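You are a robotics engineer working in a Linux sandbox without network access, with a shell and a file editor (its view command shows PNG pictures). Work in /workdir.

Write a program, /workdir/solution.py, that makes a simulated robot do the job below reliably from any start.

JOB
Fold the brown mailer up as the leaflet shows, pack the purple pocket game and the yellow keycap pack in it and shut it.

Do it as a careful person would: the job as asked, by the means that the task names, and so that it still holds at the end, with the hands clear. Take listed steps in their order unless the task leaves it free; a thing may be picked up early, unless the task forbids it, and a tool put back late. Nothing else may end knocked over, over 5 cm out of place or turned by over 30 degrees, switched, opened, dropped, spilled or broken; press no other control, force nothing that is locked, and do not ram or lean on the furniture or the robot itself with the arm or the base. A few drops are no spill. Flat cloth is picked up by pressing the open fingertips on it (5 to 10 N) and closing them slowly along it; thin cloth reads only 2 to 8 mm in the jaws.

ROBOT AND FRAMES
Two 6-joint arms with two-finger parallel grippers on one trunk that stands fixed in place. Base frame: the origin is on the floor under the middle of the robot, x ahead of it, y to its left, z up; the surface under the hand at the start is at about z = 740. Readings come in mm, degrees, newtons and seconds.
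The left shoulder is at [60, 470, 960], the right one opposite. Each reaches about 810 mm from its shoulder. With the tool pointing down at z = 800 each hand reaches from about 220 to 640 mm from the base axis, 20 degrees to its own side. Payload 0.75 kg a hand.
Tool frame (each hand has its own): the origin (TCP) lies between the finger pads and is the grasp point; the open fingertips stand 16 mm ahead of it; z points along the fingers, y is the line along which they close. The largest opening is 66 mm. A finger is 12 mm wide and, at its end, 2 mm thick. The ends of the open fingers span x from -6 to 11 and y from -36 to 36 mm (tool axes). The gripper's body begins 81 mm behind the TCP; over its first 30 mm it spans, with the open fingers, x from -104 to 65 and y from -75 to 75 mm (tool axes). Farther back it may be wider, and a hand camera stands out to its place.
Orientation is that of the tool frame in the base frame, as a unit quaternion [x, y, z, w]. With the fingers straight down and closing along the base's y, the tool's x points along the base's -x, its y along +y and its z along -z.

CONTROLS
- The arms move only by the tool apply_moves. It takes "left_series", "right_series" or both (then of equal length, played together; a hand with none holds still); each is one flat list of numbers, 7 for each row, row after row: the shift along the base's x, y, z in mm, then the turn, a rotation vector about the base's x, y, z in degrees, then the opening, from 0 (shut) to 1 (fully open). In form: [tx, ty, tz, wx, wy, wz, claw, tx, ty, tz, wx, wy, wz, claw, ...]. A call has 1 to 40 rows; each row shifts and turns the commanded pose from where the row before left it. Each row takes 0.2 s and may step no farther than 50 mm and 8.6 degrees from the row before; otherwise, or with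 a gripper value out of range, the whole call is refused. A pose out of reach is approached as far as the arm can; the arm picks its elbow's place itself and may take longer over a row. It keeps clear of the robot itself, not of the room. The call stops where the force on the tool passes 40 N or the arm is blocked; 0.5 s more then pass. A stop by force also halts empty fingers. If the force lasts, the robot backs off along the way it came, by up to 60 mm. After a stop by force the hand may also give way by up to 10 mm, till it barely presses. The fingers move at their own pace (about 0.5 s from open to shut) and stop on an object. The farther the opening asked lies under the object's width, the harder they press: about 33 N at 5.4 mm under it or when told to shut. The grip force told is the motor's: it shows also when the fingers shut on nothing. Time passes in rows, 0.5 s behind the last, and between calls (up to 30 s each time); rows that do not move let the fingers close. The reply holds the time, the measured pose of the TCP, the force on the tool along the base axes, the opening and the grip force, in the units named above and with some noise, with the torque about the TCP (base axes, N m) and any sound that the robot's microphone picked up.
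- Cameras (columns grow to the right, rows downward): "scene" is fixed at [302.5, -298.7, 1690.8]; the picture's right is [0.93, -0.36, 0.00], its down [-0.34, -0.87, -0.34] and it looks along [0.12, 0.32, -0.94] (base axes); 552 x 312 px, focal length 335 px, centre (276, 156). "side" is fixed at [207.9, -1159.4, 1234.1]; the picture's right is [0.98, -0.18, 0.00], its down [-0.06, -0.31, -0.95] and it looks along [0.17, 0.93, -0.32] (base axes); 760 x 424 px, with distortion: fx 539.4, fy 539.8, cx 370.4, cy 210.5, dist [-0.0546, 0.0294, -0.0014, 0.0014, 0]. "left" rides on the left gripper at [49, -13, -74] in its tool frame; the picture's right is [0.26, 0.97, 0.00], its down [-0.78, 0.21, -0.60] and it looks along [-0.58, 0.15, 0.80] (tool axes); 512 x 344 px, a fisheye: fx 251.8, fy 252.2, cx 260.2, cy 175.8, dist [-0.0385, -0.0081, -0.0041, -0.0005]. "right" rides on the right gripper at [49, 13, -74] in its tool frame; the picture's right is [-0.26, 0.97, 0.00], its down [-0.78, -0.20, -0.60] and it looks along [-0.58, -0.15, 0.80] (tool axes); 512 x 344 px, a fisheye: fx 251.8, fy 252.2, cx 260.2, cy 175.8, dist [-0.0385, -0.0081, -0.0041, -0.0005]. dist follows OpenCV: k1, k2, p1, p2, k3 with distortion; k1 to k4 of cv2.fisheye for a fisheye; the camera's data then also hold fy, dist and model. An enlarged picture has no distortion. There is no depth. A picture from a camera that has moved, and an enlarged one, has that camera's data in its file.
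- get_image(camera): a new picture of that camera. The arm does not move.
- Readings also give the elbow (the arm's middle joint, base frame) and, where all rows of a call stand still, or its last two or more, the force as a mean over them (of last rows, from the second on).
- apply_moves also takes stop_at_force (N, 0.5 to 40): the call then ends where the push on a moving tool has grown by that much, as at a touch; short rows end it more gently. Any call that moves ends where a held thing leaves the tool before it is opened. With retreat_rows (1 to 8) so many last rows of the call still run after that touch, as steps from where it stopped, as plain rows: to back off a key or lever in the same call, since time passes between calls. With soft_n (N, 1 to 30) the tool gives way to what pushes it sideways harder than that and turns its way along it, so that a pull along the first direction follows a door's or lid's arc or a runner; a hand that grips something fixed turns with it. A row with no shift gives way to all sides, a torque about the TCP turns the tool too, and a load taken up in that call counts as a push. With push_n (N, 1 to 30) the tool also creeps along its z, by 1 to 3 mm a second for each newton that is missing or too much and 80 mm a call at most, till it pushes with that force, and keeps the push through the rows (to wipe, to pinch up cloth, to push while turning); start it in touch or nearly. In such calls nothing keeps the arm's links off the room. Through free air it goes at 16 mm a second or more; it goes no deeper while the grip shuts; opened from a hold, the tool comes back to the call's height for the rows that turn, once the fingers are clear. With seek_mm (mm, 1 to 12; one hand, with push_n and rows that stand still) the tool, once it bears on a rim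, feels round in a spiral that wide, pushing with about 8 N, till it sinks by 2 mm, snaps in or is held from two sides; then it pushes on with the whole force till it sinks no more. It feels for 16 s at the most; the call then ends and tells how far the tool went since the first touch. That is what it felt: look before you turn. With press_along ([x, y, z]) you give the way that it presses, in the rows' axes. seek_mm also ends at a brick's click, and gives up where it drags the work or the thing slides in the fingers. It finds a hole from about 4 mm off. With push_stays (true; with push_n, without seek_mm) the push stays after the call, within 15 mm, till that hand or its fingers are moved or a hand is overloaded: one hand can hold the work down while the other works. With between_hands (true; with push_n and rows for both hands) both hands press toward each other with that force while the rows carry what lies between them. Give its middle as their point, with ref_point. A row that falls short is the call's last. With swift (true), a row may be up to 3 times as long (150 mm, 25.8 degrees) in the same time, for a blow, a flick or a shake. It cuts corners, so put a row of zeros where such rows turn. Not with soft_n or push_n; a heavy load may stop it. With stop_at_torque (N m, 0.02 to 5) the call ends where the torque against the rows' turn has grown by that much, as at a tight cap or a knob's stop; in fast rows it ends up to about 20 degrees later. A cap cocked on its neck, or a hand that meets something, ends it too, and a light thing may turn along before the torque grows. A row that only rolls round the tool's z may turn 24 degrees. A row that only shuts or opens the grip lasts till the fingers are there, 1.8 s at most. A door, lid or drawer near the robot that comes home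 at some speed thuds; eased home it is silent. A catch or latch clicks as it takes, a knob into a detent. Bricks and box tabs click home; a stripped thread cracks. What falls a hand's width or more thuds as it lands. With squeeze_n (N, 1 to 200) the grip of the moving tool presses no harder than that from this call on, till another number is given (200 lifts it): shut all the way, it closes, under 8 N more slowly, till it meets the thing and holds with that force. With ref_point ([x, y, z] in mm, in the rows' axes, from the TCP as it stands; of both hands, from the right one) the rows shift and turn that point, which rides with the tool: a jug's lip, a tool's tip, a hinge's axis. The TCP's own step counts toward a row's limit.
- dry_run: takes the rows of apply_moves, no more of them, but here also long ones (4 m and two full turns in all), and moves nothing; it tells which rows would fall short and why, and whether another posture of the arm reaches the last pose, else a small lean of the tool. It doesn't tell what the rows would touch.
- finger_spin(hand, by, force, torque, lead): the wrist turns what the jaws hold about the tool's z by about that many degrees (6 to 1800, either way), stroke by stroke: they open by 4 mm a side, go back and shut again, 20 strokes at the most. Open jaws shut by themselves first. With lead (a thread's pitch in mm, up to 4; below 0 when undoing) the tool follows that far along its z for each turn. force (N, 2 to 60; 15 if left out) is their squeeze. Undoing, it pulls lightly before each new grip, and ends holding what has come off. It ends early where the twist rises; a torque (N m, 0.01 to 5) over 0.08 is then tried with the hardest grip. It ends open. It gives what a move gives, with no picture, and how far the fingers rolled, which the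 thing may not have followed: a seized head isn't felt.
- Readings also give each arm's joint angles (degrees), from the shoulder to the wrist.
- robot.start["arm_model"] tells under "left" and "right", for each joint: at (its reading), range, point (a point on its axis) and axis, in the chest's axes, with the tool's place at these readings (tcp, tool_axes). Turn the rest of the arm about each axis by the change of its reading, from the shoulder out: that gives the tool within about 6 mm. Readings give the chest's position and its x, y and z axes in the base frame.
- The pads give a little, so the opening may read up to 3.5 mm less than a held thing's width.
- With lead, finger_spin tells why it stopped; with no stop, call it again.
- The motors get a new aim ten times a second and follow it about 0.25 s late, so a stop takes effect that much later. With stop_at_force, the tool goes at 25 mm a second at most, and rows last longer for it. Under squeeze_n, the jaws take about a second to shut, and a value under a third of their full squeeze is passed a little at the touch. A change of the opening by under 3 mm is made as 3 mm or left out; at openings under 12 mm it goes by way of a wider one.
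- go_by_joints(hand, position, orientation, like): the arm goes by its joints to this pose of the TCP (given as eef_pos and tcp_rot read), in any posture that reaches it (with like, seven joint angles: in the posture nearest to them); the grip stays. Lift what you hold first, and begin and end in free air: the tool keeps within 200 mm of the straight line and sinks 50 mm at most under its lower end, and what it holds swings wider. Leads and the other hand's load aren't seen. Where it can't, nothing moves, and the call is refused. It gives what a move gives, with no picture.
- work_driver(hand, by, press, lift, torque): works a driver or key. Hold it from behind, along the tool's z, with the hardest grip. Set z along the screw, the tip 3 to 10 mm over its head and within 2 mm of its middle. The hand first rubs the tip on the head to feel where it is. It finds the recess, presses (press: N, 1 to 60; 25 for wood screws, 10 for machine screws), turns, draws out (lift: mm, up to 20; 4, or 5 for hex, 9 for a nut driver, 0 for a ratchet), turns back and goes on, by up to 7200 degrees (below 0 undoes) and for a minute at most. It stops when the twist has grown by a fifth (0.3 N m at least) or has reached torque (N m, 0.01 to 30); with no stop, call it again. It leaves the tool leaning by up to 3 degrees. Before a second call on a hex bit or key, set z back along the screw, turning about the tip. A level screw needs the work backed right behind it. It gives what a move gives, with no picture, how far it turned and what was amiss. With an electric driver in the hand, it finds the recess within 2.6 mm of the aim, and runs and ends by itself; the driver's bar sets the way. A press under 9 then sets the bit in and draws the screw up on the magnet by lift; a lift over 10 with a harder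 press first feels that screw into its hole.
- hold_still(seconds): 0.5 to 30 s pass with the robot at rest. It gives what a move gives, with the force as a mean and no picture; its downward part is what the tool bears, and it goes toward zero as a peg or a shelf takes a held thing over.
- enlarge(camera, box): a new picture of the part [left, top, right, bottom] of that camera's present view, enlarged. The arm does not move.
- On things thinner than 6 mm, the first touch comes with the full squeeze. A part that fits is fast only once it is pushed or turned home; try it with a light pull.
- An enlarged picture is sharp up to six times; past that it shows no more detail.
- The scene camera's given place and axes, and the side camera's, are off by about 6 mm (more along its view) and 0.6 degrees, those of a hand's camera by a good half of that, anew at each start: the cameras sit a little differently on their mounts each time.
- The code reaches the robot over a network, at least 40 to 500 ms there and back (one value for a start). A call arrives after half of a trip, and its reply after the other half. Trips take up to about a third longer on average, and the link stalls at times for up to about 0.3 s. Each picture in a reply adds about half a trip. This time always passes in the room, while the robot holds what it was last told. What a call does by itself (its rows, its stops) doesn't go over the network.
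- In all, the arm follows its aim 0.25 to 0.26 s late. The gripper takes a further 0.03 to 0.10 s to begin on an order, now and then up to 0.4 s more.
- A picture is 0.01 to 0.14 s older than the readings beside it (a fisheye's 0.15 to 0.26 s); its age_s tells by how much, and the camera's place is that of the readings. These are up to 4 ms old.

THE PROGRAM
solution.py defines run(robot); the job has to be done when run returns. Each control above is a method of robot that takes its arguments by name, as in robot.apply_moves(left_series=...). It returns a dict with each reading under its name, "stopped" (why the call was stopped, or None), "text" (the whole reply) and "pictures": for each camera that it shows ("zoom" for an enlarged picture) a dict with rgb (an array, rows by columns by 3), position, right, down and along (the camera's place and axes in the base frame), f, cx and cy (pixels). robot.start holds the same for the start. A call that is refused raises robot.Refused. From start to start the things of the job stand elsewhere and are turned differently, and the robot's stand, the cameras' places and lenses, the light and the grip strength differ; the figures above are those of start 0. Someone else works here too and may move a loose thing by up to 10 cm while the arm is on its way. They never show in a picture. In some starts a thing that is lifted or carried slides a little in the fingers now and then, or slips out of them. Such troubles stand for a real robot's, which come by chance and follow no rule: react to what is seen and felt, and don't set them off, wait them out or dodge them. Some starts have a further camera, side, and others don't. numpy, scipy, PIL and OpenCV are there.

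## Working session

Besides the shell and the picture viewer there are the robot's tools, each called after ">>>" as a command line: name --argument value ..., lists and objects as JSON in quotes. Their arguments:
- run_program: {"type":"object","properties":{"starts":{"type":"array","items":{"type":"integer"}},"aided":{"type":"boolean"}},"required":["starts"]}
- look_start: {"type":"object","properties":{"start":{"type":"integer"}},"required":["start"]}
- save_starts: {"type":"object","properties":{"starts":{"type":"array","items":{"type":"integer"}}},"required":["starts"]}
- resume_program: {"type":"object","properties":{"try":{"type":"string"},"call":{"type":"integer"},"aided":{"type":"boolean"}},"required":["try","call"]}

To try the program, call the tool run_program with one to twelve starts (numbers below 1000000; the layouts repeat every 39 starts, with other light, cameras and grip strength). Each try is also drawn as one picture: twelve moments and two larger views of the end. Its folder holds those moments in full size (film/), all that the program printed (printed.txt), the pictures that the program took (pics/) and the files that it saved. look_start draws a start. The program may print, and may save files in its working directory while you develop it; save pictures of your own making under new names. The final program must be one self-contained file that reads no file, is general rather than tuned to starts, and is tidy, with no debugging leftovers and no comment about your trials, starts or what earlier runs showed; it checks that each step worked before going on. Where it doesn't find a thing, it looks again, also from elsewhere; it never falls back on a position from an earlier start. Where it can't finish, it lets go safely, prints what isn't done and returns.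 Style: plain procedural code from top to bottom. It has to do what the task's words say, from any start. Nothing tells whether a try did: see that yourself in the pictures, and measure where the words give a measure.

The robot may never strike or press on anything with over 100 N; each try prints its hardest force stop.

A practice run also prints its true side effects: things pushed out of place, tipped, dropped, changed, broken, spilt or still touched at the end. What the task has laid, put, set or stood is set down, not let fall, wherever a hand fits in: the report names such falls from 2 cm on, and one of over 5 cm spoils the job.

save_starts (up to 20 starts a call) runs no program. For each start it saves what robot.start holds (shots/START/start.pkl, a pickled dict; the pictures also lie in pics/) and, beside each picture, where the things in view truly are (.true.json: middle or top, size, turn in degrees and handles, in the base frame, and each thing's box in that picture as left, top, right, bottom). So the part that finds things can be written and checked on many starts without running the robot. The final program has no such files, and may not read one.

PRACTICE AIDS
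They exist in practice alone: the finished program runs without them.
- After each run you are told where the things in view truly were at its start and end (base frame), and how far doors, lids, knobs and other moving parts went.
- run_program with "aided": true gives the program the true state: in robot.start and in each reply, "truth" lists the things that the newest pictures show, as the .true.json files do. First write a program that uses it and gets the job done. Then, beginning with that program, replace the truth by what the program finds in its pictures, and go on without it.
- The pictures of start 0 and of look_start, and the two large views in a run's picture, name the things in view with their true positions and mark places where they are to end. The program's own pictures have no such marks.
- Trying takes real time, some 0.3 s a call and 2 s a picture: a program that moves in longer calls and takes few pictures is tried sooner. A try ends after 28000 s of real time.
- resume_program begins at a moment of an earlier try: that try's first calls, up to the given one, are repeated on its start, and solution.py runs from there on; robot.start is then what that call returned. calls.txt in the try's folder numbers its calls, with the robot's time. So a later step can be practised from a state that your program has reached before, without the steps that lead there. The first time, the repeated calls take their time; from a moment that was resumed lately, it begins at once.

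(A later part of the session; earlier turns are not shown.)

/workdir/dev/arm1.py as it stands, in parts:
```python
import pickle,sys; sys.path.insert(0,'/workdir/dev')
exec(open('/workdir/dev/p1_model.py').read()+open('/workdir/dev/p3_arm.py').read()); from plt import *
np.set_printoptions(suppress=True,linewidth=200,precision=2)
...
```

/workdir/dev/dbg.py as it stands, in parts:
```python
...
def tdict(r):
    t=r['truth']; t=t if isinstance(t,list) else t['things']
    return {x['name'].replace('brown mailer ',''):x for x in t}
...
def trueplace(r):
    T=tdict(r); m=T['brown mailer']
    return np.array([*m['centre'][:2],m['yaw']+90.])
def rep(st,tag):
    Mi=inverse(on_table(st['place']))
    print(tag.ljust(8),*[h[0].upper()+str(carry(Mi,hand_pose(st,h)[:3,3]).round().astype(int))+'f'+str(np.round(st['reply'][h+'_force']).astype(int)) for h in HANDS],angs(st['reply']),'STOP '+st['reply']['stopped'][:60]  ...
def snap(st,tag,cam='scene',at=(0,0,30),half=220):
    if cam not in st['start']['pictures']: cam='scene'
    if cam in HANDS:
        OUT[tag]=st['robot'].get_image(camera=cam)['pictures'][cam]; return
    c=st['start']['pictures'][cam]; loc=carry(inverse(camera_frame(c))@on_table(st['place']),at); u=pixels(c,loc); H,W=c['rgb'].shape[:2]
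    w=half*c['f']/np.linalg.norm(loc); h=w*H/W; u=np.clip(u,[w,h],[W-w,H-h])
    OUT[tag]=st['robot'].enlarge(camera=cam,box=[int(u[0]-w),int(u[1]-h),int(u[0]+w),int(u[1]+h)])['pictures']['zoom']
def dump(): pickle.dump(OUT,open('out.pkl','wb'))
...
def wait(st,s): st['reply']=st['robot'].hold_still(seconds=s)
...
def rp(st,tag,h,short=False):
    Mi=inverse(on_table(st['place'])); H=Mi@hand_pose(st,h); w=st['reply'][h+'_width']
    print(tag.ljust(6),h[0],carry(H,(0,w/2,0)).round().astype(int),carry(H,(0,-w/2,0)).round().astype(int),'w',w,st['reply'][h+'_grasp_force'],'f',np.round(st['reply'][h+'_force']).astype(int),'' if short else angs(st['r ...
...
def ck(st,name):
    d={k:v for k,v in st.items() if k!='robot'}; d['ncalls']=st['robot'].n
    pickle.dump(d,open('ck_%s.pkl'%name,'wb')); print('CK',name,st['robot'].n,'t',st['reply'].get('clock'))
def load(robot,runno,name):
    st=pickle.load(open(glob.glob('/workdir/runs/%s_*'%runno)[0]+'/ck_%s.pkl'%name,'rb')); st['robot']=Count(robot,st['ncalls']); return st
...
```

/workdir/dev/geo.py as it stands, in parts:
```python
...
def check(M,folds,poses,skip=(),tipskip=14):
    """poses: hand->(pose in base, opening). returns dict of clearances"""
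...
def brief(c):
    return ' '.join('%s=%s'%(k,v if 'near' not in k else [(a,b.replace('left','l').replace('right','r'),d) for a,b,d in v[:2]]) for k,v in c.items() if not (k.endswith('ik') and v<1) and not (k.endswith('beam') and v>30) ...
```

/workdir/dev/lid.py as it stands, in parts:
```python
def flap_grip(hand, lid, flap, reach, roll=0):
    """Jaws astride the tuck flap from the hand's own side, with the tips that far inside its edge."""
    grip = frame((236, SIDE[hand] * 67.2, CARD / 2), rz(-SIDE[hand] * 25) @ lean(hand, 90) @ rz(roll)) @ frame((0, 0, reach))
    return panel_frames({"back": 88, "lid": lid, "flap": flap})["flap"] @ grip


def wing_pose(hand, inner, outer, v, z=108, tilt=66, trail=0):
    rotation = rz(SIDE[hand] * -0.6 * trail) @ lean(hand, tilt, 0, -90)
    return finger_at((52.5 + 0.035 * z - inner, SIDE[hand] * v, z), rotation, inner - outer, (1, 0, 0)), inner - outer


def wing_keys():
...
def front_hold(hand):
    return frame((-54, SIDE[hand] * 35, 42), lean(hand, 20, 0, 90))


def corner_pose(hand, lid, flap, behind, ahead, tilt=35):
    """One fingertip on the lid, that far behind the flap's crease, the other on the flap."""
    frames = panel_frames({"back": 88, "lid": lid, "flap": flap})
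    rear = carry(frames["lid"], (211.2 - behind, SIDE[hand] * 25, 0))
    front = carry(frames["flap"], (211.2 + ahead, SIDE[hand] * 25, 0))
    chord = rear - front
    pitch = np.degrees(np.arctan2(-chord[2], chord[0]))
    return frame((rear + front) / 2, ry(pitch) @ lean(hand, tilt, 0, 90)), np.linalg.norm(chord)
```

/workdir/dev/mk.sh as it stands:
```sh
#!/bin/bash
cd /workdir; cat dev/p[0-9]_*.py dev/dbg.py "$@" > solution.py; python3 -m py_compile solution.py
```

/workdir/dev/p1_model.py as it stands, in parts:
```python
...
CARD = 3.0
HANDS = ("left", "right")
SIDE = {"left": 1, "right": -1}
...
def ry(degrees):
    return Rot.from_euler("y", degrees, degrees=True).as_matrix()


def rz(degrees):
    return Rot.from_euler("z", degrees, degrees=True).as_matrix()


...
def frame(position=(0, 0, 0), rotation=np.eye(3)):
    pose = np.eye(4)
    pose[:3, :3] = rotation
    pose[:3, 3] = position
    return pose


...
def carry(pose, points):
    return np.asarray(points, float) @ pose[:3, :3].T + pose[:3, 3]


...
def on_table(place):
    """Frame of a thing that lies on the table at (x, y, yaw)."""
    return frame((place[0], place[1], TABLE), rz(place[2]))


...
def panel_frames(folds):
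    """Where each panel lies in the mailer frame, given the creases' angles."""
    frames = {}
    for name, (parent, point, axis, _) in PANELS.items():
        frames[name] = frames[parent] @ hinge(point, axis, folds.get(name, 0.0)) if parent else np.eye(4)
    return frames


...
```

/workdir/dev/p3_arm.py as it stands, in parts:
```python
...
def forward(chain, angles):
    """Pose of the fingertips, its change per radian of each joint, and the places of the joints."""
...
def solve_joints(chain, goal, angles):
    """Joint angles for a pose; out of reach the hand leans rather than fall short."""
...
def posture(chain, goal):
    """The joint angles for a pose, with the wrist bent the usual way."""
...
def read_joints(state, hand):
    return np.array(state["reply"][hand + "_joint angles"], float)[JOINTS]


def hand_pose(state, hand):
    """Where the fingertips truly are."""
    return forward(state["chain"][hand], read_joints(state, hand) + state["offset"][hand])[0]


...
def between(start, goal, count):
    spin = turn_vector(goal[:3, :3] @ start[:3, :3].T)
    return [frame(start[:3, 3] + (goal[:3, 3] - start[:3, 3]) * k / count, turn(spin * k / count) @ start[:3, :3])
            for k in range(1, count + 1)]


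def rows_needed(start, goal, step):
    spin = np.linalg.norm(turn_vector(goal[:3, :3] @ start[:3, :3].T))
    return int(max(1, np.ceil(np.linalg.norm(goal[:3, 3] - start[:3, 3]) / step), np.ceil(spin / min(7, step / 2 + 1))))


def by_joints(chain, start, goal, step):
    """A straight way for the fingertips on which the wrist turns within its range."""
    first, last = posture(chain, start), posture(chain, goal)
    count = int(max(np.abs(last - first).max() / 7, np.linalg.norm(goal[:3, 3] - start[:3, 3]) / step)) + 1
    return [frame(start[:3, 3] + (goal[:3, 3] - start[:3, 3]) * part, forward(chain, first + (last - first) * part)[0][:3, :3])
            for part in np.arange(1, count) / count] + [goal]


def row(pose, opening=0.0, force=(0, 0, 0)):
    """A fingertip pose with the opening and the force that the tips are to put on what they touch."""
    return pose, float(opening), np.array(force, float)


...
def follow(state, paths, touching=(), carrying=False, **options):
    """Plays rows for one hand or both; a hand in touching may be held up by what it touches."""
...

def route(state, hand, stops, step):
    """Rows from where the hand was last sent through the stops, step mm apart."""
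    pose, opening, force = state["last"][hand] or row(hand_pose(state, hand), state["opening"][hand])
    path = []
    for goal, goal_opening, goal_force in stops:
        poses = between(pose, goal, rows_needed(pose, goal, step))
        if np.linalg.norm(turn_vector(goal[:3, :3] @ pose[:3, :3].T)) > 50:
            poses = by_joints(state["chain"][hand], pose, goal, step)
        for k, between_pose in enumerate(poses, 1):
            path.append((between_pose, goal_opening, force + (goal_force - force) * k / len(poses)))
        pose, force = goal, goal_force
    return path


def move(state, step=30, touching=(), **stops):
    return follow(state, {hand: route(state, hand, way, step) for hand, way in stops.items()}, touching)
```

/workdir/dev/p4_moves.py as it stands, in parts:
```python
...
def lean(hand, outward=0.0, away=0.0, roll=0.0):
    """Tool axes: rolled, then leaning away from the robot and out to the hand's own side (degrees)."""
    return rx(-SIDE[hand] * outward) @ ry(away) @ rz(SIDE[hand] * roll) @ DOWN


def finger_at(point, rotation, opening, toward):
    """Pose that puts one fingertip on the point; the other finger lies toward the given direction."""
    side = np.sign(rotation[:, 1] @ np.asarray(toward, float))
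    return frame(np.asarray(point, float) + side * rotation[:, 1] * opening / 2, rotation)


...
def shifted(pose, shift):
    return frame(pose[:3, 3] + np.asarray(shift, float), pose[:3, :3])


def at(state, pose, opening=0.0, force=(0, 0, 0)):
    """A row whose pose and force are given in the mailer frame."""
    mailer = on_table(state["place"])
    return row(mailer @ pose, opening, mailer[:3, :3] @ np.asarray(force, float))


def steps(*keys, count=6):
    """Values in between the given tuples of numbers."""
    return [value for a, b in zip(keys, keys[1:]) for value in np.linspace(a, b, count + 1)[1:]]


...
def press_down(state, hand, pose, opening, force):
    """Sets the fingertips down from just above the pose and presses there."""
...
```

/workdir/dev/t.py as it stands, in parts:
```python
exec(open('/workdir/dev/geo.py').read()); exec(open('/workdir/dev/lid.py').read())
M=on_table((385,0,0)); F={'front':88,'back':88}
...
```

```bash
cd /workdir; python3 - <<'E'
p='dev/lid.py'; s=open(p).read()
s=s.replace("frame((236, SIDE[hand] * 67.2, CARD / 2), rz(-SIDE[hand] * 25) @ lean(hand, 90) @ rz(roll))","frame((240, SIDE[hand] * 67.2, CARD / 2), rz(-SIDE[hand] * 30) @ lean(hand, 90) @ rz(180))").replace(", reach, roll=0)",", reach)")
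s=s.replace("frame((-54, SIDE[hand] * 35, 42), lean(hand, 20, 0, 90))","frame((-54, SIDE[hand] * 18, 40), lean(hand, 6, 0, 90))")
a=s.index("def corner_pose")
s=s[:a]+'''def corner_pose(hand, lid, flap, ahead, behind=20, tilt=0):
    """One fingertip on the lid, that far behind the flap's crease, the other on the flap."""
    frames = panel_frames({"back": 88, "lid": lid, "flap": flap})
    rear = carry(frames["lid"], (211.2 - behind, SIDE[hand] * 25, 0))
    front = carry(frames["flap"], (211.2 + ahead, SIDE[hand] * 25, 0))
    chord = rear - front
    pitch = np.degrees(np.arctan2(-chord[2], chord[0]))
    return frame((rear + front) / 2, ry(pitch) @ lean(hand, tilt, 0, 90)), np.linalg.norm(chord)


def lid_pose(hand, lid, pitch, opening, clear=0, tilt=0, behind=20):
    """The rear fingertip on the lid."""
    rear = carry(panel_frames({"back": 88, "lid": lid})["lid"], (211.2 - behind, SIDE[hand] * 25, -clear))
    return finger_at(rear, ry(pitch) @ lean(hand, tilt, 0, 90), opening, (-1, 0, 0)), opening


def pack(st,h,name,z,u):
    T=tdict(st['reply']); t=T[name]; G=frame((0,0,5),lean(h,0,-14,180)); ch=st['chain'][h]
    def cost(yaw):
        q=posture(ch,on_table((*t['centre'][:2],yaw))@G); return abs(q[5]+SIDE[h]*120)+1000*np.linalg.norm(forward(ch,q)[0][:3,:3]-(on_table((0,0,yaw))@G)[:3,:3])
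    yaw=min((t['yaw']+90,t['yaw']-90),key=cost); g=on_table((*t['centre'][:2],yaw))@G
    move(st,30,**{h:[row(shifted(g,(0,0,110)),66),row(shifted(g,(0,0,35)),66)]})
    move(st,8,**{h:[row(g,66)]}); rp(st,'at',h,True)
    follow(st,{h:[row(g,0)]*4},HANDS,squeeze_n=15); rp(st,'grip',h,True)
    B=lambda u,zz,op=0: at(st,frame((u,0,zz))@G,op)
    move(st,25,HANDS,**{h:[row(shifted(g,(0,0,78)),0),at(st,frame((-5,SIDE[h]*150,78))@G,0),B(0,78)]}); rp(st,'over',h,True)
    move(st,8,HANDS,**{h:[B(0,z+4),B(u,z+2),B(u,z-1)]}); rp(st,'down',h,True)
    w=st['reply'][h+'_width']+10
    follow(st,{h:[B(u,z,w)]*3+[B(u,z+k,w) for k in (8,20,45,75,95)]},HANDS,squeeze_n=200)
    move(st,30,**{h:[at(st,frame((-30,SIDE[h]*200,110))@G,w)]})
def fold_flap(st,h,top=122):
    G=lambda f,d,op: at(st,flap_grip(h,0,f,d),op)
    move(st,30,**{h:[G(0,-70,30),G(0,-15,30)]}); st['robot'].get_image(camera='scene')
    follow(st,{h:[G(0,d,30) for d in (-5,5,12,17)]+[G(0,17,0)]*4},HANDS,squeeze_n=10); rp(st,'pinch',h)
    follow(st,{h:[G(f,17,0) for f, in steps((0,),(top,),count=20)]},HANDS); rp(st,'top',h); wait(st,4)
    follow(st,{h:[G(f,17,0) for f, in steps((top,),(72,),count=8)]},HANDS)
    follow(st,{h:[G(72,d,26) for d in (17,17,10,0,-15,-40,-70)]},HANDS,squeeze_n=200); rp(st,'free',h)
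def fold_wing(st,h):
    key=lambda *k: at(st,*wing_pose(h,*k)); arc=wing_keys()
    move(st,30,**{h:[key(-14,-34,190,125,60,15),key(-14,-34,135,95,60,15),key(-14,-34,102,91,60,15)]}); st['robot'].get_image(camera='scene')
    follow(st,{h:[key(*k) for k in arc[:6]]},HANDS); rp(st,'40',h)
    follow(st,{h:[key(*k) for k in arc[6:]]},HANDS); rp(st,'90',h)
    inward=steps(arc[-1][:3],(31,-14,62),(25,-6,52),(19,-1.5,45),(12.3,-1.5,44),count=3)
    follow(st,{h:[key(*k) for k in inward]},HANDS); rp(st,'pinch',h); wait(st,4)
    outward=steps(inward[-1],(26,-1.5,48),(33,-1.5,64),(33,-1.5,76),(30,-4,102),count=3)
    follow(st,{h:[key(*k) for k in outward]+[key(30,-4,135,120),key(30,-4,170,135)]},HANDS); rp(st,'free',h)
def hold_front(st,h):
    H=front_hold(h)
    move(st,30,**{h:[at(st,shifted(H,(-30,SIDE[h]*170,110)),24),at(st,shifted(H,(-20,0,70)),24),at(st,shifted(H,(0,0,35)),24)]})
    follow(st,{h:[at(st,shifted(H,(0,0,z)),24) for z in (25,15,7,0)]+[at(st,H,0)]*3+[at(st,H,0,(0,0,-6))]},HANDS); rp(st,'hold',h)
def leave_front(st,h):
    H=front_hold(h)
    follow(st,{h:[at(st,H,0)]+[at(st,shifted(H,(0,0,z)),20) for z in (0,0,10,30)]},HANDS)
    move(st,30,**{h:[at(st,shifted(H,(-40,0,70)),20),at(st,shifted(H,(-40,SIDE[h]*170,110)),20)]})
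E
open(p,'w').write(s) if False else None
open(p,'w').write(s)
E
python3 - <<'E'
s=open('/workdir/dev/lid.py').read(); print(s[-300:])
E
cat > dev/e26.py <<'E'
def run(robot):
    st=load(robot,'057','b')
    try:
        st['place']=trueplace(st['reply'])
        st['reply']=dict(st['reply'],truth=[{'name':'g','centre':[437,232,748],'yaw':35},{'name':'k','centre':[402,-379,748],'yaw':-41}]); T=st['reply']['truth']
        pack(st,'left','g',3,3)
        st['reply']=dict(st['reply'],truth=T); pack(st,'right','k',20,6)
        snap(st,'a','scene',(0,0,60),170); wait(st,.5); rep(st,'packed'); ck(st,'a'); st['place']=trueplace(st['reply'])
        fold_flap(st,'left'); ck(st,'b'); st['place']=trueplace(st['reply'])
        hold_front(st,'right'); fold_wing(st,'left'); ck(st,'c')
        snap(st,'b','scene',(0,0,60),170)
    finally: dump()
E
dev/mk.sh dev/lid.py dev/e26.py
```

```text
  File "<stdin>", line 5
    s=s[:a]+'''def corner_pose(hand, lid, flap, ahead, behind=20, tilt=0):
            ^
SyntaxError: unterminated triple-quoted string literal (detected at line 58)
bash: syntax error near unexpected token `p,'w''
bash: `open(p,'w').write(s) if False else None'
```

```bash
cd /workdir; cat > dev/lid.py <<'EOF'
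def flap_grip(hand, lid, flap, reach):
    """Jaws astride the tuck flap from the hand's own side, with the tips that far inside its edge."""
    grip = frame((240, SIDE[hand] * 67.2, CARD / 2), rz(-SIDE[hand] * 30) @ lean(hand, 90) @ rz(180)) @ frame((0, 0, reach))
    return panel_frames({"back": 88, "lid": lid, "flap": flap})["flap"] @ grip


def wing_pose(hand, inner, outer, v, z=108, tilt=66, trail=0):
    rotation = rz(SIDE[hand] * -0.6 * trail) @ lean(hand, tilt, 0, -90)
    return finger_at((52.5 + 0.035 * z - inner, SIDE[hand] * v, z), rotation, inner - outer, (1, 0, 0)), inner - outer


def wing_keys():
    keys = []
    for angle in range(-10, 91, 10):
        radius, height, tilt, trail, opening = (np.interp(angle, (35, 90), ends) for ends in
                                                ((28, 33), (91, 108), (60, 66), (15, 0), (20, 48)))
        inner = radius * np.sin(np.radians(angle))
        keys.append((inner, inner - opening, 73.8 + radius * np.cos(np.radians(angle)), height, tilt, trail))
    return keys


def front_hold(hand):
    return frame((-54, SIDE[hand] * 18, 40), lean(hand, 6, 0, 90))


def corner_pose(hand, lid, flap, ahead, behind=20, tilt=0):
    """One fingertip on the lid, that far behind the flap's crease, the other on the flap."""
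    frames = panel_frames({"back": 88, "lid": lid, "flap": flap})
    rear = carry(frames["lid"], (211.2 - behind, SIDE[hand] * 25, 0))
    front = carry(frames["flap"], (211.2 + ahead, SIDE[hand] * 25, 0))
    chord = rear - front
    pitch = np.degrees(np.arctan2(-chord[2], chord[0]))
    return frame((rear + front) / 2, ry(pitch) @ lean(hand, tilt, 0, 90)), np.linalg.norm(chord)


def lid_pose(hand, lid, pitch, opening, clear=0, tilt=0, behind=20):
    """The rear fingertip on the lid."""
    rear = carry(panel_frames({"back": 88, "lid": lid})["lid"], (211.2 - behind, SIDE[hand] * 25, -clear))
    return finger_at(rear, ry(pitch) @ lean(hand, tilt, 0, 90), opening, (-1, 0, 0)), opening


def pack(st,h,t,z,u):
    G=frame((0,0,5),lean(h,0,-14,180)); ch=st['chain'][h]
    def cost(yaw):
        q=posture(ch,on_table((*t[:2],yaw))@G); return abs(q[5]+SIDE[h]*120)+1000*np.linalg.norm(forward(ch,q)[0][:3,:3]-(on_table((0,0,yaw))@G)[:3,:3])
    yaw=min((t[2]+90,t[2]-90),key=cost); g=on_table((*t[:2],yaw))@G
    move(st,30,**{h:[row(shifted(g,(0,0,110)),66),row(shifted(g,(0,0,35)),66)]})
    move(st,8,**{h:[row(g,66)]}); rp(st,'at',h,True)
    follow(st,{h:[row(g,0)]*4},HANDS,squeeze_n=15); rp(st,'grip',h,True)
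    B=lambda u,zz,op=0: at(st,frame((u,0,zz))@G,op)
    move(st,25,HANDS,**{h:[row(shifted(g,(0,0,78)),0),at(st,frame((-5,SIDE[h]*150,78))@G,0),B(0,78)]}); rp(st,'over',h,True)
    move(st,8,HANDS,**{h:[B(0,z+4),B(u,z+2),B(u,z-1)]}); rp(st,'down',h,True)
    w=st['reply'][h+'_width']+10
    follow(st,{h:[B(u,z,w)]*3+[B(u,z+k,w) for k in (8,20,45,75,95)]},HANDS,squeeze_n=200)
    move(st,30,**{h:[at(st,frame((-30,SIDE[h]*200,110))@G,w)]})
def fold_flap(st,h,top=122):
    G=lambda f,d,op: at(st,flap_grip(h,0,f,d),op)
    move(st,30,**{h:[G(0,-70,30),G(0,-15,30)]}); st['robot'].get_image(camera='scene')
    follow(st,{h:[G(0,d,30) for d in (-5,5,12,17)]+[G(0,17,0)]*4},HANDS,squeeze_n=10); rp(st,'pinch',h)
    follow(st,{h:[G(f,17,0) for f, in steps((0,),(top,),count=20)]},HANDS); rp(st,'top',h); wait(st,4)
    follow(st,{h:[G(f,17,0) for f, in steps((top,),(72,),count=8)]},HANDS)
    follow(st,{h:[G(72,d,26) for d in (17,17,10,0,-15,-40,-70)]},HANDS,squeeze_n=200); rp(st,'free',h)
def fold_wing(st,h):
    key=lambda *k: at(st,*wing_pose(h,*k)); arc=wing_keys()
    move(st,30,**{h:[key(-14,-34,190,125,60,15),key(-14,-34,135,95,60,15),key(-14,-34,102,91,60,15)]}); st['robot'].get_image(camera='scene')
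    follow(st,{h:[key(*k) for k in arc[:6]]},HANDS); rp(st,'40',h)
    follow(st,{h:[key(*k) for k in arc[6:]]},HANDS); rp(st,'90',h)
    inward=steps(arc[-1][:3],(31,-14,62),(25,-6,52),(19,-1.5,45),(12.3,-1.5,44),count=3)
    follow(st,{h:[key(*k) for k in inward]},HANDS); rp(st,'pinch',h); wait(st,4)
    outward=steps(inward[-1],(26,-1.5,48),(33,-1.5,64),(33,-1.5,76),(30,-4,102),count=3)
    follow(st,{h:[key(*k) for k in outward]+[key(30,-4,135,120),key(30,-4,170,135)]},HANDS); rp(st,'free',h)
def hold_front(st,h):
    H=front_hold(h)
    move(st,30,**{h:[at(st,shifted(H,(-30,SIDE[h]*170,110)),24),at(st,shifted(H,(-30,0,70)),24),at(st,shifted(H,(0,0,35)),24)]})
    follow(st,{h:[at(st,shifted(H,(0,0,z)),24) for z in (25,15,7,0)]+[at(st,H,0)]*3+[at(st,H,0,(0,0,-6))]},HANDS); rp(st,'hold',h)
def leave_front(st,h):
    H=front_hold(h)
    follow(st,{h:[at(st,H,0)]+[at(st,shifted(H,(0,0,z)),20) for z in (0,0,10,30)]},HANDS)
    move(st,30,**{h:[at(st,shifted(H,(-40,0,70)),20),at(st,shifted(H,(-40,SIDE[h]*170,110)),20)]})
EOF
cat > dev/e26.py <<'EOF'
def run(robot):
    st=load(robot,'057','b')
    try:
        st['place']=trueplace(st['reply'])
        pack(st,'left',(437,232,35),3,3)
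        pack(st,'right',(402,-379,-41),20,6)
        snap(st,'a','scene',(0,0,60),170); wait(st,.5); rep(st,'packed'); ck(st,'a'); st['place']=trueplace(st['reply'])
        fold_flap(st,'left'); ck(st,'b'); st['place']=trueplace(st['reply'])
        hold_front(st,'right'); fold_wing(st,'left'); ck(st,'c')
        snap(st,'b','scene',(0,0,60),170)
    finally: dump()
EOF
dev/mk.sh dev/lid.py dev/e26.py
cat > dev/t.py <<'EOF'
exec(open('/workdir/dev/geo.py').read()); exec(open('/workdir/dev/lid.py').read())
M=on_table((385,0,0)); F={'front':88,'back':88}
for k in HANDS: F.update({k+' front ear':89.5,k+' back ear':89.5,k+' outer':90,k+' top':80,k+' inner':99})
h='left';o='right'
for z,w in ((8,66),(25,54),(83,56)): print('pack',brief(check(M,F,{h:(M@frame((4,0,z),lean(h,0,-14,180)),w)})))
print('flap',brief(check(M,{**F,'flap':122},{h:(M@flap_grip(h,0,122,17),3)},skip=['flap'])))
F['flap']=70
for d in ((0,0,0),(0,0,35),(-30,0,70)): print(brief(check(M,{**F,o+' wing':93},{o:(M@shifted(front_hold(o),d),24)},skip=['front'])))
for hh in HANDS: F[hh+' wing']=92
for k in ((0,0,66,5,30),(20,0,66,0,20),(48,-7,66,0,0)):
    p,op=lid_pose(h,*k); print('lid',k,brief(check(M,{**F,'lid':k[0]},{h:(M@p,op)})))
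for k in ((48,70,38),(52,112,28),(64,112,22),(70,108,16)):
    p,op=corner_pose(h,*k); print('corner',k,round(op),brief(check(M,{**F,'lid':k[0],'flap':k[1]},{h:(M@p,op)})))
EOF
python3 dev/t.py
```

```text
pack l q=[60, 54, 63, -14, 57, -113] l near=[(8, 'lid', 'cam'), (16, 'l inner', 'f-1')]
pack l q=[60, 52, 63, -14, 59, -114] l near=[(9, 'lid', 'cam'), (22, 'flap', 'cam')]
pack l q=[60, 47, 61, -13, 66, -116] l near=[(11, 'flap', 'cam'), (24, 'lid', 'cam')]
flap l q=[40, 47, 114, 158, 87, -109] l near=[(8, 'l wing', 'f+1'), (10, 'lid', 'f+1')]
r q=[58, 42, 77, 4, 56, 146] r near=[(17, 'flap', 'rail'), (19, 'r wing', 'rail')]
r q=[58, 39, 76, 4, 60, 146] r near=[(0, 'flap', 'rail'), (29, 'r wing', 'f+1')]
r q=[61, 33, 79, 3, 63, 149] r near=[(31, 'flap', 'rail'), (65, 'r wing', 'f+1')]
lid (0, 0, 66, 5, 30) l q=[43, 33, 79, 28, 50, 118] l near=[(6, 'lid', 'f-1'), (7, 'flap', 'f-1')]
lid (20, 0, 66, 0, 20) l q=[49, 32, 78, 16, 56, 132] l near=[(4, 'lid', 'f-1'), (9, 'flap', 'f-1')]
lid (48, -7, 66, 0, 0) l q=[59, 38, 70, -6, 68, 152] l near=[(10, 'lid', 'f-1'), (14, 'flap', 'f-1')]
corner (48, 70, 38) 50 l q=[57, 40, 65, -2, 73, 148] l near=[(11, 'lid', 'f-1'), (14, 'flap', 'f+1')]
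corner (52, 112, 28) 30 l ik=1.2 l q=[65, 35, 82, -31, 55, 171] l near=[(6, 'lid', 'f-1'), (9, 'flap', 'f-1')]
corner (64, 112, 22) 26 l ik=5.3 l q=[66, 36, 83, -32, 54, 171] l near=[(5, 'flap', 'f-1'), (8, 'lid', 'f-1')]
corner (70, 108, 16) 24 l q=[65, 37, 82, -27, 54, 170] l near=[(6, 'flap', 'f-1'), (9, 'lid', 'f+1')]
```

```bash
cd /workdir; python3 - <<'EOF'
p='dev/lid.py'; s=open(p).read()
s=s.replace("frame((-54, SIDE[hand] * 18, 40), lean(hand, 6, 0, 90))","frame((-24, SIDE[hand] * 76, 63), lean(hand, 40, 0, 90))").replace("front_hold","rim_hold").replace("lean(hand, tilt, 0, 90)","lean(hand, tilt, 0, -90)")
a=s.index("def hold_front")
s=s[:a]+'''def hold_rim(st,h):
    H=rim_hold(h)
    move(st,30,**{h:[at(st,shifted(H,(-10,SIDE[h]*110,60)),40),at(st,shifted(H,(0,0,20)),40)]}); press_down(st,h,H,40,16); rp(st,'hold',h)
'''
open(p,'w').write(s)
EOF
sed -i 's/hold_front/hold_rim/' dev/e26.py; sed -i 's/front_hold/rim_hold/; s/,(-30,0,70)): print(brief(check(M,{\*\*F,o+. wing.:93}/,(-10,-110,60)): print(brief(check(M,{**F,o+" wing":93*(d[2]==0)}/; s/(0,0,35)/(0,0,1),(0,0,20)/' dev/t.py; python3 dev/t.py | tail -11; dev/mk.sh dev/lid.py dev/e26.py
```

```text
r q=[40, 29, 110, 69, 32, 72] r near=[(12, 'r top', 'f+1'), (13, 'r outer', 'f+1')]
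r q=[40, 29, 110, 69, 32, 73] r near=[(13, 'r top', 'f+1'), (14, 'r outer', 'f+1')]
r q=[40, 26, 110, 64, 33, 78] r near=[(27, 'r wing', 'rail'), (30, 'r top', 'f+1')]
r q=[27, 11, 125, 60, 41, 70] r near=[(97, 'r wing', 'f+1'), (130, 'flap', 'f+1')]
lid (0, 0, 66, 5, 30) l q=[43, 33, 79, 28, 50, -62] l near=[(6, 'lid', 'f+1'), (7, 'flap', 'f+1')]
lid (20, 0, 66, 0, 20) l q=[49, 32, 78, 16, 56, -48] l near=[(5, 'lid', 'f+1'), (9, 'flap', 'f+1')]
lid (48, -7, 66, 0, 0) l q=[59, 38, 70, -6, 68, -28] l near=[(10, 'lid', 'f+1'), (14, 'flap', 'f+1')]
corner (48, 70, 38) 50 l q=[57, 40, 65, -3, 73, -32] l near=[(11, 'lid', 'f+1'), (14, 'flap', 'f-1')]
corner (52, 112, 28) 30 l q=[66, 35, 82, -32, 55, -7] l near=[(6, 'lid', 'f+1'), (9, 'flap', 'f+1')]
corner (64, 112, 22) 26 l q=[68, 36, 85, -38, 53, -1] l near=[(6, 'flap', 'f+1'), (8, 'lid', 'f+1')]
corner (70, 108, 16) 24 l q=[65, 37, 82, -27, 54, -10] l near=[(0, 'flap', 'f+1'), (9, 'lid', 'f-1')]
```

>>> resume_program --try "057_start20" --call 144 --aided true

```text
start 20: the program ran to its end; ended at 544 s after 36 calls; force stops 0; side effects: yellow keycap pack was let fall 2 cm into its place; picture: runs/058_start20/film.png
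truly, at the start (base frame, mm): brown mailer middle [316.0, -14.0, 741.0], turned -88.0 degrees; purple pocket game middle [437.0, 232.0, 748.0], turned 35.0 degrees; brown mailer inside top [320.0, -14.0, 743.0], turned -88.0 degrees; yellow keycap pack middle [402.0, -379.0, 748.0], turned -41.0 degrees; brown mailer left outer wall middle [313.0, 98.0, 741.0], turned to -0.0 degrees (shut 90.0, open 0.0); brown mailer left wall top middle [312.0, 130.0, 741.0], turned to 0.0 degrees (shut 90.0, open 0.0); brown mailer left inner wall middle [311.0, 161.0, 741.0], turned to 0.0 degrees (shut 90.0, open 0.0); brown mailer left back ear middle [392.0, 91.0, 741.0], turned to 0.0 degrees (shut 90.0, open 0.0); brown mailer right inner wall middle [321.0, -189.0, 741.0], turned to 0.0 degrees (shut 90.0, open 0.0); brown mailer left front ear middle [233.0, 86.0, 741.0], turned to -0.0 degrees (shut 90.0, open 0.0); brown mailer right wall top middle [320.0, -158.0, 741.0], turned to 0.0 degrees (shut 90.0, open 0.0); brown mailer right back ear middle [399.0, -115.0, 741.0], turned to 0.0 degrees (shut 90.0, open 0.0); brown mailer back wall middle [397.0, -12.0, 741.0], turned to -0.0 degrees (shut 90.0, open 0.0); brown mailer left lid wing middle [474.0, 83.0, 741.0], turned to 0.0 degrees (shut 90.0, open 0.0); brown mailer right outer wall middle [319.0, -126.0, 741.0], turned to -0.0 degrees (shut 90.0, open 0.0); brown mailer right lid wing middle [480.0, -102.0, 741.0], turned to 0.0 degrees (shut 90.0, open 0.0)
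truly, at the end (base frame, mm): brown mailer middle [393.0, 33.0, 741.0], turned -83.0 degrees; purple pocket game middle [397.0, 32.0, 751.0], turned -83.0 degrees; brown mailer inside top [397.0, 33.0, 743.0], turned -83.0 degrees; yellow keycap pack middle [387.0, -6.0, 788.0], turned -61.0 degrees; brown mailer left lid wing middle [431.0, 130.0, 850.0], turned to 1.5 degrees (shut 90.0, open 0.0); brown mailer left wall top middle [384.0, 112.0, 799.0], turned to 80.8 degrees (shut 90.0, open 0.0); brown mailer right wall top middle [403.0, -47.0, 798.0], turned to 93.9 degrees (shut 90.0, open 0.0); brown mailer left outer wall middle [384.0, 116.0, 770.0], turned to 89.6 degrees (shut 90.0, open 0.0); brown mailer right lid wing middle [452.0, -54.0, 850.0], turned to 4.4 degrees (shut 90.0, open 0.0); brown mailer left inner wall middle [384.0, 109.0, 772.0], turned to 98.4 degrees (shut 90.0, open 0.0); brown mailer lid middle [442.0, 38.0, 849.0], turned to 1.6 degrees (shut 90.0, open 0.0); brown mailer right front ear middle [373.0, -50.0, 769.0], turned to 89.5 degrees (shut 90.0, open 0.0); brown mailer right outer wall middle [403.0, -50.0, 770.0], turned to 89.5 degrees (shut 90.0, open 0.0); brown mailer tuck flap middle [418.0, 36.0, 912.0], turned to 59.1 degrees (shut 90.0, open 0.0); brown mailer right inner wall middle [402.0, -43.0, 770.0], turned to 85.4 degrees (shut 90.0, open 0.0); brown mailer left front ear middle [354.0, 109.0, 769.0], turned to 89.5 degrees (shut 90.0, open 0.0)
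truly, parts that move: brown mailer left outer wall turns from 90 (shut) to 0 (open) degrees: -0 at the start, -0 to 89.6 on the way, 89.6 at the end; brown mailer left wall top turns from 90 (shut) to 0 (open) degrees: 0 at the start, 0 to 80.8 on the way, 80.8 at the end; brown mailer left inner wall turns from 90 (shut) to 0 (open) degrees: 0 at the start, 0 to 98.5 on the way, 98.4 at the end; brown mailer left back ear turns from 90 (shut) to 0 (open) degrees: 0 at the start, 0 to 89.5 on the way, 89.5 at the end; brown mailer right inner wall turns from 90 (shut) to 0 (open) degrees: 0 at the start, 0 to 108.7 on the way, 85.4 at the end; brown mailer left front ear turns from 90 (shut) to 0 (open) degrees: -0 at the start, -0 to 89.5 on the way, 89.5 at the end; brown mailer right wall top turns from 90 (shut) to 0 (open) degrees: 0 at the start, -0.4 to 98.1 on the way, 93.9 at the end; brown mailer right back ear turns from 90 (shut) to 0 (open) degrees: 0 at the start, 0 to 93.2 on the way, 89.5 at the end
at     l [104 245   5] [ 47 212   5] w 65.5 0.1 f [-1  0  0]  
grip   l [100 242   5] [ 52 214   5] w 55.5 13.7 f [ 2 -2  0]  
over   l [ -1 -27  84] [-1 29 84] w 55.5 12.9 f [ 0  1 -1]  
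down   l [  4 -28   8] [ 4 28  8] w 55.5 12.8 f [-3  8  0]  
at     r [   9 -402    3] [ -37 -354    3] w 65.9 0.1 f [-1 -1 -2]  
grip   r [   2 -392    4] [ -27 -361    4] w 42.8 13.0 f [2 0 0]  
over   r [  7 -21  71] [-4 14 93] w 42.8 12.7 f [-1 -1  0]  
down   r [18 -4 53] [ 8 31 75] w 42.6 12.2 f [-8 -8 20]  
packed   L[-29 200 115]f[0 0 0] R[ -30 -200  113]f[-1  0 -1] [16] [399  34 742] -7.0 t0 F:89 lfe:89 lbe:89 lo:89 lt:80 li:98 lw:0 rfe:89 ro:89 rt:95 ri:85 rw:4 
CK a 161 t 484.3
pinch  l [ 58  51 178] [ 60  51 178] w 2.5 10.3 f [ 5 -3  0] [16] [400  34 742] -8.0 t0 B:89 L:-2 lfe:89 lbe:89 lo:89 lt:80 li:98 lw:0 ro:89 rt:95 rw:4 
top    l [ 39  52 148] [ 37  52 150] w 3.2 9.0 f [0 2 0] [16] [426  32 742] -8.0 t1 F:89 B:90 L:10 T:102 lfe:89 lbe:89 lo:89 lt:80 li:98 lw:0 rt:94 rw:4 
free   l [ -9 126 171] [  0 126 196] w 26.4 0.1 f [-1  0  1] [16] [416  35 741] -8.0 t0 L:0 T:59 lfe:89 lbe:89 lo:89 lt:80 li:98 lw:0 rfe:89 ro:89 rt:93 rw:4 
CK b 169 t 517.1
hold   r [ -23 -252   98] [ -12 -223  122] w 39.7 0.2 f [ 5  3 -1] [16] [416  35 741] -8.0 t0 L:0 T:59 lfe:89 lbe:89 lo:89 lt:80 li:98 lw:0 rfe:89 ro:89 rt:93 rw:4 
40     l [59 93 89] [36 96 89] w 23.4 0.1 f [ 4  0 -2] [16] [406  33 741] -2.0 t0 F:89 B:91 L:1 T:59 lfe:89 lbe:89 lo:89 lt:80 li:98 lw:1 rt:93 rw:4 
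90     l [ 69  76 105] [ 22  76 105] w 47.7 0.1 f [-1  1 -1] [16] [395  32 741] 5.0 t0 F:89 B:91 L:1 T:59 lfe:89 lbe:89 lo:89 lt:80 li:98 lw:1 rt:93 rw:4 
pinch  l [ 56  43 108] [ 42  43 108] w 14.1 0.2 f [-4  2  1] [16] [395  32 741] 6.0 t0 B:91 L:1 T:59 lfe:89 lbe:89 lo:89 lt:80 li:98 lw:1 rbe:89 rt:93 rw:4 
free   l [ 60 172 132] [ 25 172 132] w 35.0 0.1 f [ 3  0 -2] [16] [393  33 741] 7.0 t0 L:1 T:59 lbe:89 lo:89 lt:80 li:98 lw:1 rfe:89 ro:89 rt:93 ri:85 rw:4 
CK c 179 t 544.0
```

```bash
cd /workdir; python3 - <<'EOF'
p='dev/p3_arm.py'; s=open(p).read()
a=s.index("def by_joints"); b=s.index("def row(")
s=s[:a]+'''def by_joints(chain, first, last, step):
    """A straight way for the fingertips on which the wrist turns evenly from one posture to the other."""
    start, goal = forward(chain, first)[0][:3, 3], forward(chain, last)[0][:3, 3]
    count = int(max(np.abs(last - first).max() / 7, np.linalg.norm(goal - start) / step)) + 1
    return [frame(start + (goal - start) * part, forward(chain, first + (last - first) * part)[0][:3, :3])
            for part in np.arange(1, count) / count]


'''+s[b:]
a=s.index("def route"); b=s.index("def move(")
s=s[:a]+'''def route(state, hand, stops, step):
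    """Rows from where the hand was last sent through the stops, step mm apart."""
    chain = state["chain"][hand]
    pose, _, force = state["last"][hand] or row(hand_pose(state, hand))
    angles = solve_joints(chain, pose, read_joints(state, hand))
    path = []
    for goal, goal_opening, goal_force in stops:
        poses = between(pose, goal, rows_needed(pose, goal, step))
        if len(poses) > 2 and not np.allclose(pose[:3, :3], goal[:3, :3], atol=0.1):
            first, angles = angles, posture(chain, goal)
            if np.abs(angles - first)[3:].max() > 60:
                poses = by_joints(chain, first, angles, step) + [goal]
        else:
            angles = solve_joints(chain, goal, angles)
        for k, between_pose in enumerate(poses, 1):
            path.append((between_pose, goal_opening, force + (goal_force - force) * k / len(poses)))
        pose, force = goal, goal_force
    return path


'''+s[b:]
open(p,'w').write(s)
p='dev/lid.py'; s=open(p).read()
s=s.replace("abs(q[5]+SIDE[h]*120)","abs(q[5]+60)")
open(p,'w').write(s)
EOF
cat > dev/e26.py <<'EOF'
def run(robot):
    st=load(robot,'057','b')
    try:
        st['place']=trueplace(st['reply'])
        pack(st,'left',(437,232,35),3,3)
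        pack(st,'right',(402,-379,-41),20,6)
        snap(st,'a','scene',(0,0,60),170); wait(st,.5); rep(st,'packed'); ck(st,'a'); st['place']=trueplace(st['reply'])
        hold_rim(st,'right'); fold_flap(st,'left'); ck(st,'b'); st['place']=trueplace(st['reply'])
        fold_wing(st,'left'); ck(st,'c')
        snap(st,'b','scene',(0,0,60),170)
    finally: dump()
EOF
dev/mk.sh dev/lid.py dev/e26.py
```

```text
(no output)
```

>>> resume_program --try "057_start20" --call 144 --aided true

```text
start 20: the program ran to its end; ended at 561 s after 37 calls; force stops 0; side effects: mailer right roll is still touched; picture: runs/059_start20/film.png
truly, at the start (base frame, mm): brown mailer middle [316.0, -14.0, 741.0], turned -88.0 degrees; purple pocket game middle [437.0, 232.0, 748.0], turned 35.0 degrees; brown mailer inside top [320.0, -14.0, 743.0], turned -88.0 degrees; yellow keycap pack middle [402.0, -379.0, 748.0], turned -41.0 degrees; brown mailer left outer wall middle [313.0, 98.0, 741.0], turned to -0.0 degrees (shut 90.0, open 0.0); brown mailer left wall top middle [312.0, 130.0, 741.0], turned to 0.0 degrees (shut 90.0, open 0.0); brown mailer left inner wall middle [311.0, 161.0, 741.0], turned to 0.0 degrees (shut 90.0, open 0.0); brown mailer left back ear middle [392.0, 91.0, 741.0], turned to 0.0 degrees (shut 90.0, open 0.0); brown mailer right inner wall middle [321.0, -189.0, 741.0], turned to 0.0 degrees (shut 90.0, open 0.0); brown mailer left front ear middle [233.0, 86.0, 741.0], turned to -0.0 degrees (shut 90.0, open 0.0); brown mailer right wall top middle [320.0, -158.0, 741.0], turned to 0.0 degrees (shut 90.0, open 0.0); brown mailer right back ear middle [399.0, -115.0, 741.0], turned to 0.0 degrees (shut 90.0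, open 0.0); brown mailer back wall middle [397.0, -12.0, 741.0], turned to -0.0 degrees (shut 90.0, open 0.0); brown mailer left lid wing middle [474.0, 83.0, 741.0], turned to 0.0 degrees (shut 90.0, open 0.0); brown mailer right outer wall middle [319.0, -126.0, 741.0], turned to -0.0 degrees (shut 90.0, open 0.0); brown mailer right lid wing middle [480.0, -102.0, 741.0], turned to 0.0 degrees (shut 90.0, open 0.0)
truly, at the end (base frame, mm): brown mailer middle [360.0, 4.0, 742.0], turned -71.0 degrees; purple pocket game middle [364.0, 5.0, 751.0], turned -71.0 degrees; brown mailer inside top [364.0, 5.0, 743.0], turned -71.0 degrees; yellow keycap pack middle [364.0, 5.0, 768.0], turned 110.0 degrees; brown mailer right wall top middle [386.0, -72.0, 799.0], turned to 84.6 degrees (shut 90.0, open 0.0); brown mailer right front ear middle [358.0, -82.0, 769.0], turned to 89.7 degrees (shut 90.0, open 0.0); brown mailer right outer wall middle [387.0, -75.0, 770.0], turned to 89.7 degrees (shut 90.0, open 0.0); brown mailer right inner wall middle [385.0, -68.0, 771.0], turned to 94.7 degrees (shut 90.0, open 0.0); brown mailer right back ear middle [414.0, -62.0, 768.0], turned to 89.7 degrees (shut 90.0, open 0.0); brown mailer right lid wing middle [436.0, -68.0, 850.0], turned to 4.4 degrees (shut 90.0, open 0.0); brown mailer left lid wing middle [376.0, 107.0, 850.0], turned to 1.7 degrees (shut 90.0, open 0.0); brown mailer front wall middle [310.0, -14.0, 770.0], turned to 89.5 degrees (shut 90.0, open 0.0); brown mailer lid middle [407.0, 20.0, 849.0], turned to 1.6 degrees (shut 90.0, open 0.0); brown mailer back wall middle [409.0, 21.0, 770.0], turned to 90.8 degrees (shut 90.0, open 0.0); brown mailer tuck flap middle [382.0, 12.0, 908.0], turned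 to 68.8 degrees (shut 90.0, open 0.0); brown mailer left wall top middle [333.0, 79.0, 799.0], turned to 80.8 degrees (shut 90.0, open 0.0)
truly, parts that move: brown mailer left outer wall turns from 90 (shut) to 0 (open) degrees: -0 at the start, -0 to 89.6 on the way, 89.6 at the end; brown mailer left wall top turns from 90 (shut) to 0 (open) degrees: 0 at the start, 0 to 80.8 on the way, 80.8 at the end; brown mailer left inner wall turns from 90 (shut) to 0 (open) degrees: 0 at the start, 0 to 98.4 on the way, 98.4 at the end; brown mailer left back ear turns from 90 (shut) to 0 (open) degrees: 0 at the start, 0 to 0 on the way, 0 at the end; brown mailer right inner wall turns from 90 (shut) to 0 (open) degrees: 0 at the start, 0 to 98.5 on the way, 94.7 at the end; brown mailer left front ear turns from 90 (shut) to 0 (open) degrees: -0 at the start, -0 to -0 on the way, -0 at the end; brown mailer right wall top turns from 90 (shut) to 0 (open) degrees: 0 at the start, 0 to 84.6 on the way, 84.6 at the end; brown mailer right back ear turns from 90 (shut) to 0 (open) degrees: 0 at the start, 0 to 89.8 on the way, 89.7 at the end
at     l [104 246   7] [ 48 213   7] w 65.5 0.1 f [-5  3  0]  
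grip   l [101 243   7] [ 53 215   6] w 55.5 13.4 f [-2  2  1]  
over   l [  0 -26  83] [ 0 29 83] w 55.5 12.6 f [ 0  2 -1]  
down   l [  3 -28   9] [ 3 27  9] w 55.5 12.5 f [0 1 1]  
at     r [ -36 -355    4] [  10 -402    3] w 65.9 0.0 f [ 2  1 -1]  
grip   r [ -26 -360    4] [   3 -391    4] w 42.8 12.8 f [7 4 4]  
over   r [ -2 -19  83] [-2 23 84] w 42.8 12.6 f [-2 -4  0]  
down   r [  5 -21  23] [ 5 21 23] w 42.8 12.9 f [-5 -9 -1]  
packed   L[-29 200 115]f[1 0 0] R[ -29 -199  112]f[ 1  1 -1] [16] [382  -2 741] 5.0 t0 F:89 lo:89 lt:80 li:98 lw:0 rfe:89 rbe:89 ro:89 rt:80 ri:98 rw:4 
CK a 162 t 487.0
hold   r [ -6 -77  60] [-45 -77  60] w 39.7 0.1 f [ 2  3 12] [16] [382  -2 742] 5.0 t0 F:89 B:89 lo:89 lt:80 lw:0 rfe:89 rbe:89 ro:89 rt:84 ri:94 rw:4 
pinch  l [ 57  52 179] [ 60  52 179] w 2.5 10.0 f [ 3 -1  0] [16] [382  -2 742] 5.0 t0 F:89 B:89 L:-2 T:0 lt:80 lw:0 rfe:89 rbe:89 ro:89 rt:84 ri:94 rw:4 
top    l [ 39  52 148] [ 38  52 150] w 2.5 7.8 f [ 0 -1 -1] [16] [382  -3 741] 5.0 t0 F:89 L:0 T:119 lt:80 li:98 lw:0 rfe:89 rbe:89 ro:89 rt:84 ri:94 rw:4 
free   l [ -7 128 171] [  2 128 196] w 26.4 0.1 f [ 0  0 -1] [16] [382  -3 741] 5.0 t0 F:89 B:89 T:69 lt:80 lw:0 rfe:89 rbe:89 ro:89 rt:84 ri:94 rw:4 
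CK b 173 t 537.0
40     l [64 96 91] [41 99 91] w 23.0 0.0 f [ 6  1 -2] [16] [381  -2 743] 6.0 t1 F:89 L:5 lo:89 lt:80 li:98 lw:14 rfe:89 rbe:89 ro:90 rt:84 ri:94 rw:4 
90     l [ 71  75 107] [ 23  75 107] w 48.1 0.0 f [ 1  0 -2] [16] [362   4 742] 18.0 t0 F:89 B:91 L:3 T:68 lt:80 lw:2 rfe:89 rbe:89 ro:89 rt:84 ri:94 rw:4 
pinch  l [ 59  45 108] [ 46  45 108] w 12.7 0.1 f [3 0 0] [16] [367   2 742] 15.0 t0 F:89 B:91 L:2 T:68 lt:80 lw:7 rfe:89 rbe:89 ro:90 rt:84 ri:94 rw:4 
free   l [ 60 170 134] [ 25 170 134] w 35.3 0.0 f [ 2  0 -1] [16] [360   4 742] 19.0 t0 F:89 B:90 L:1 T:68 lt:80 lw:1 rfe:89 rbe:89 ro:89 rt:84 ri:94 rw:4 
CK c 180 t 561.1
```

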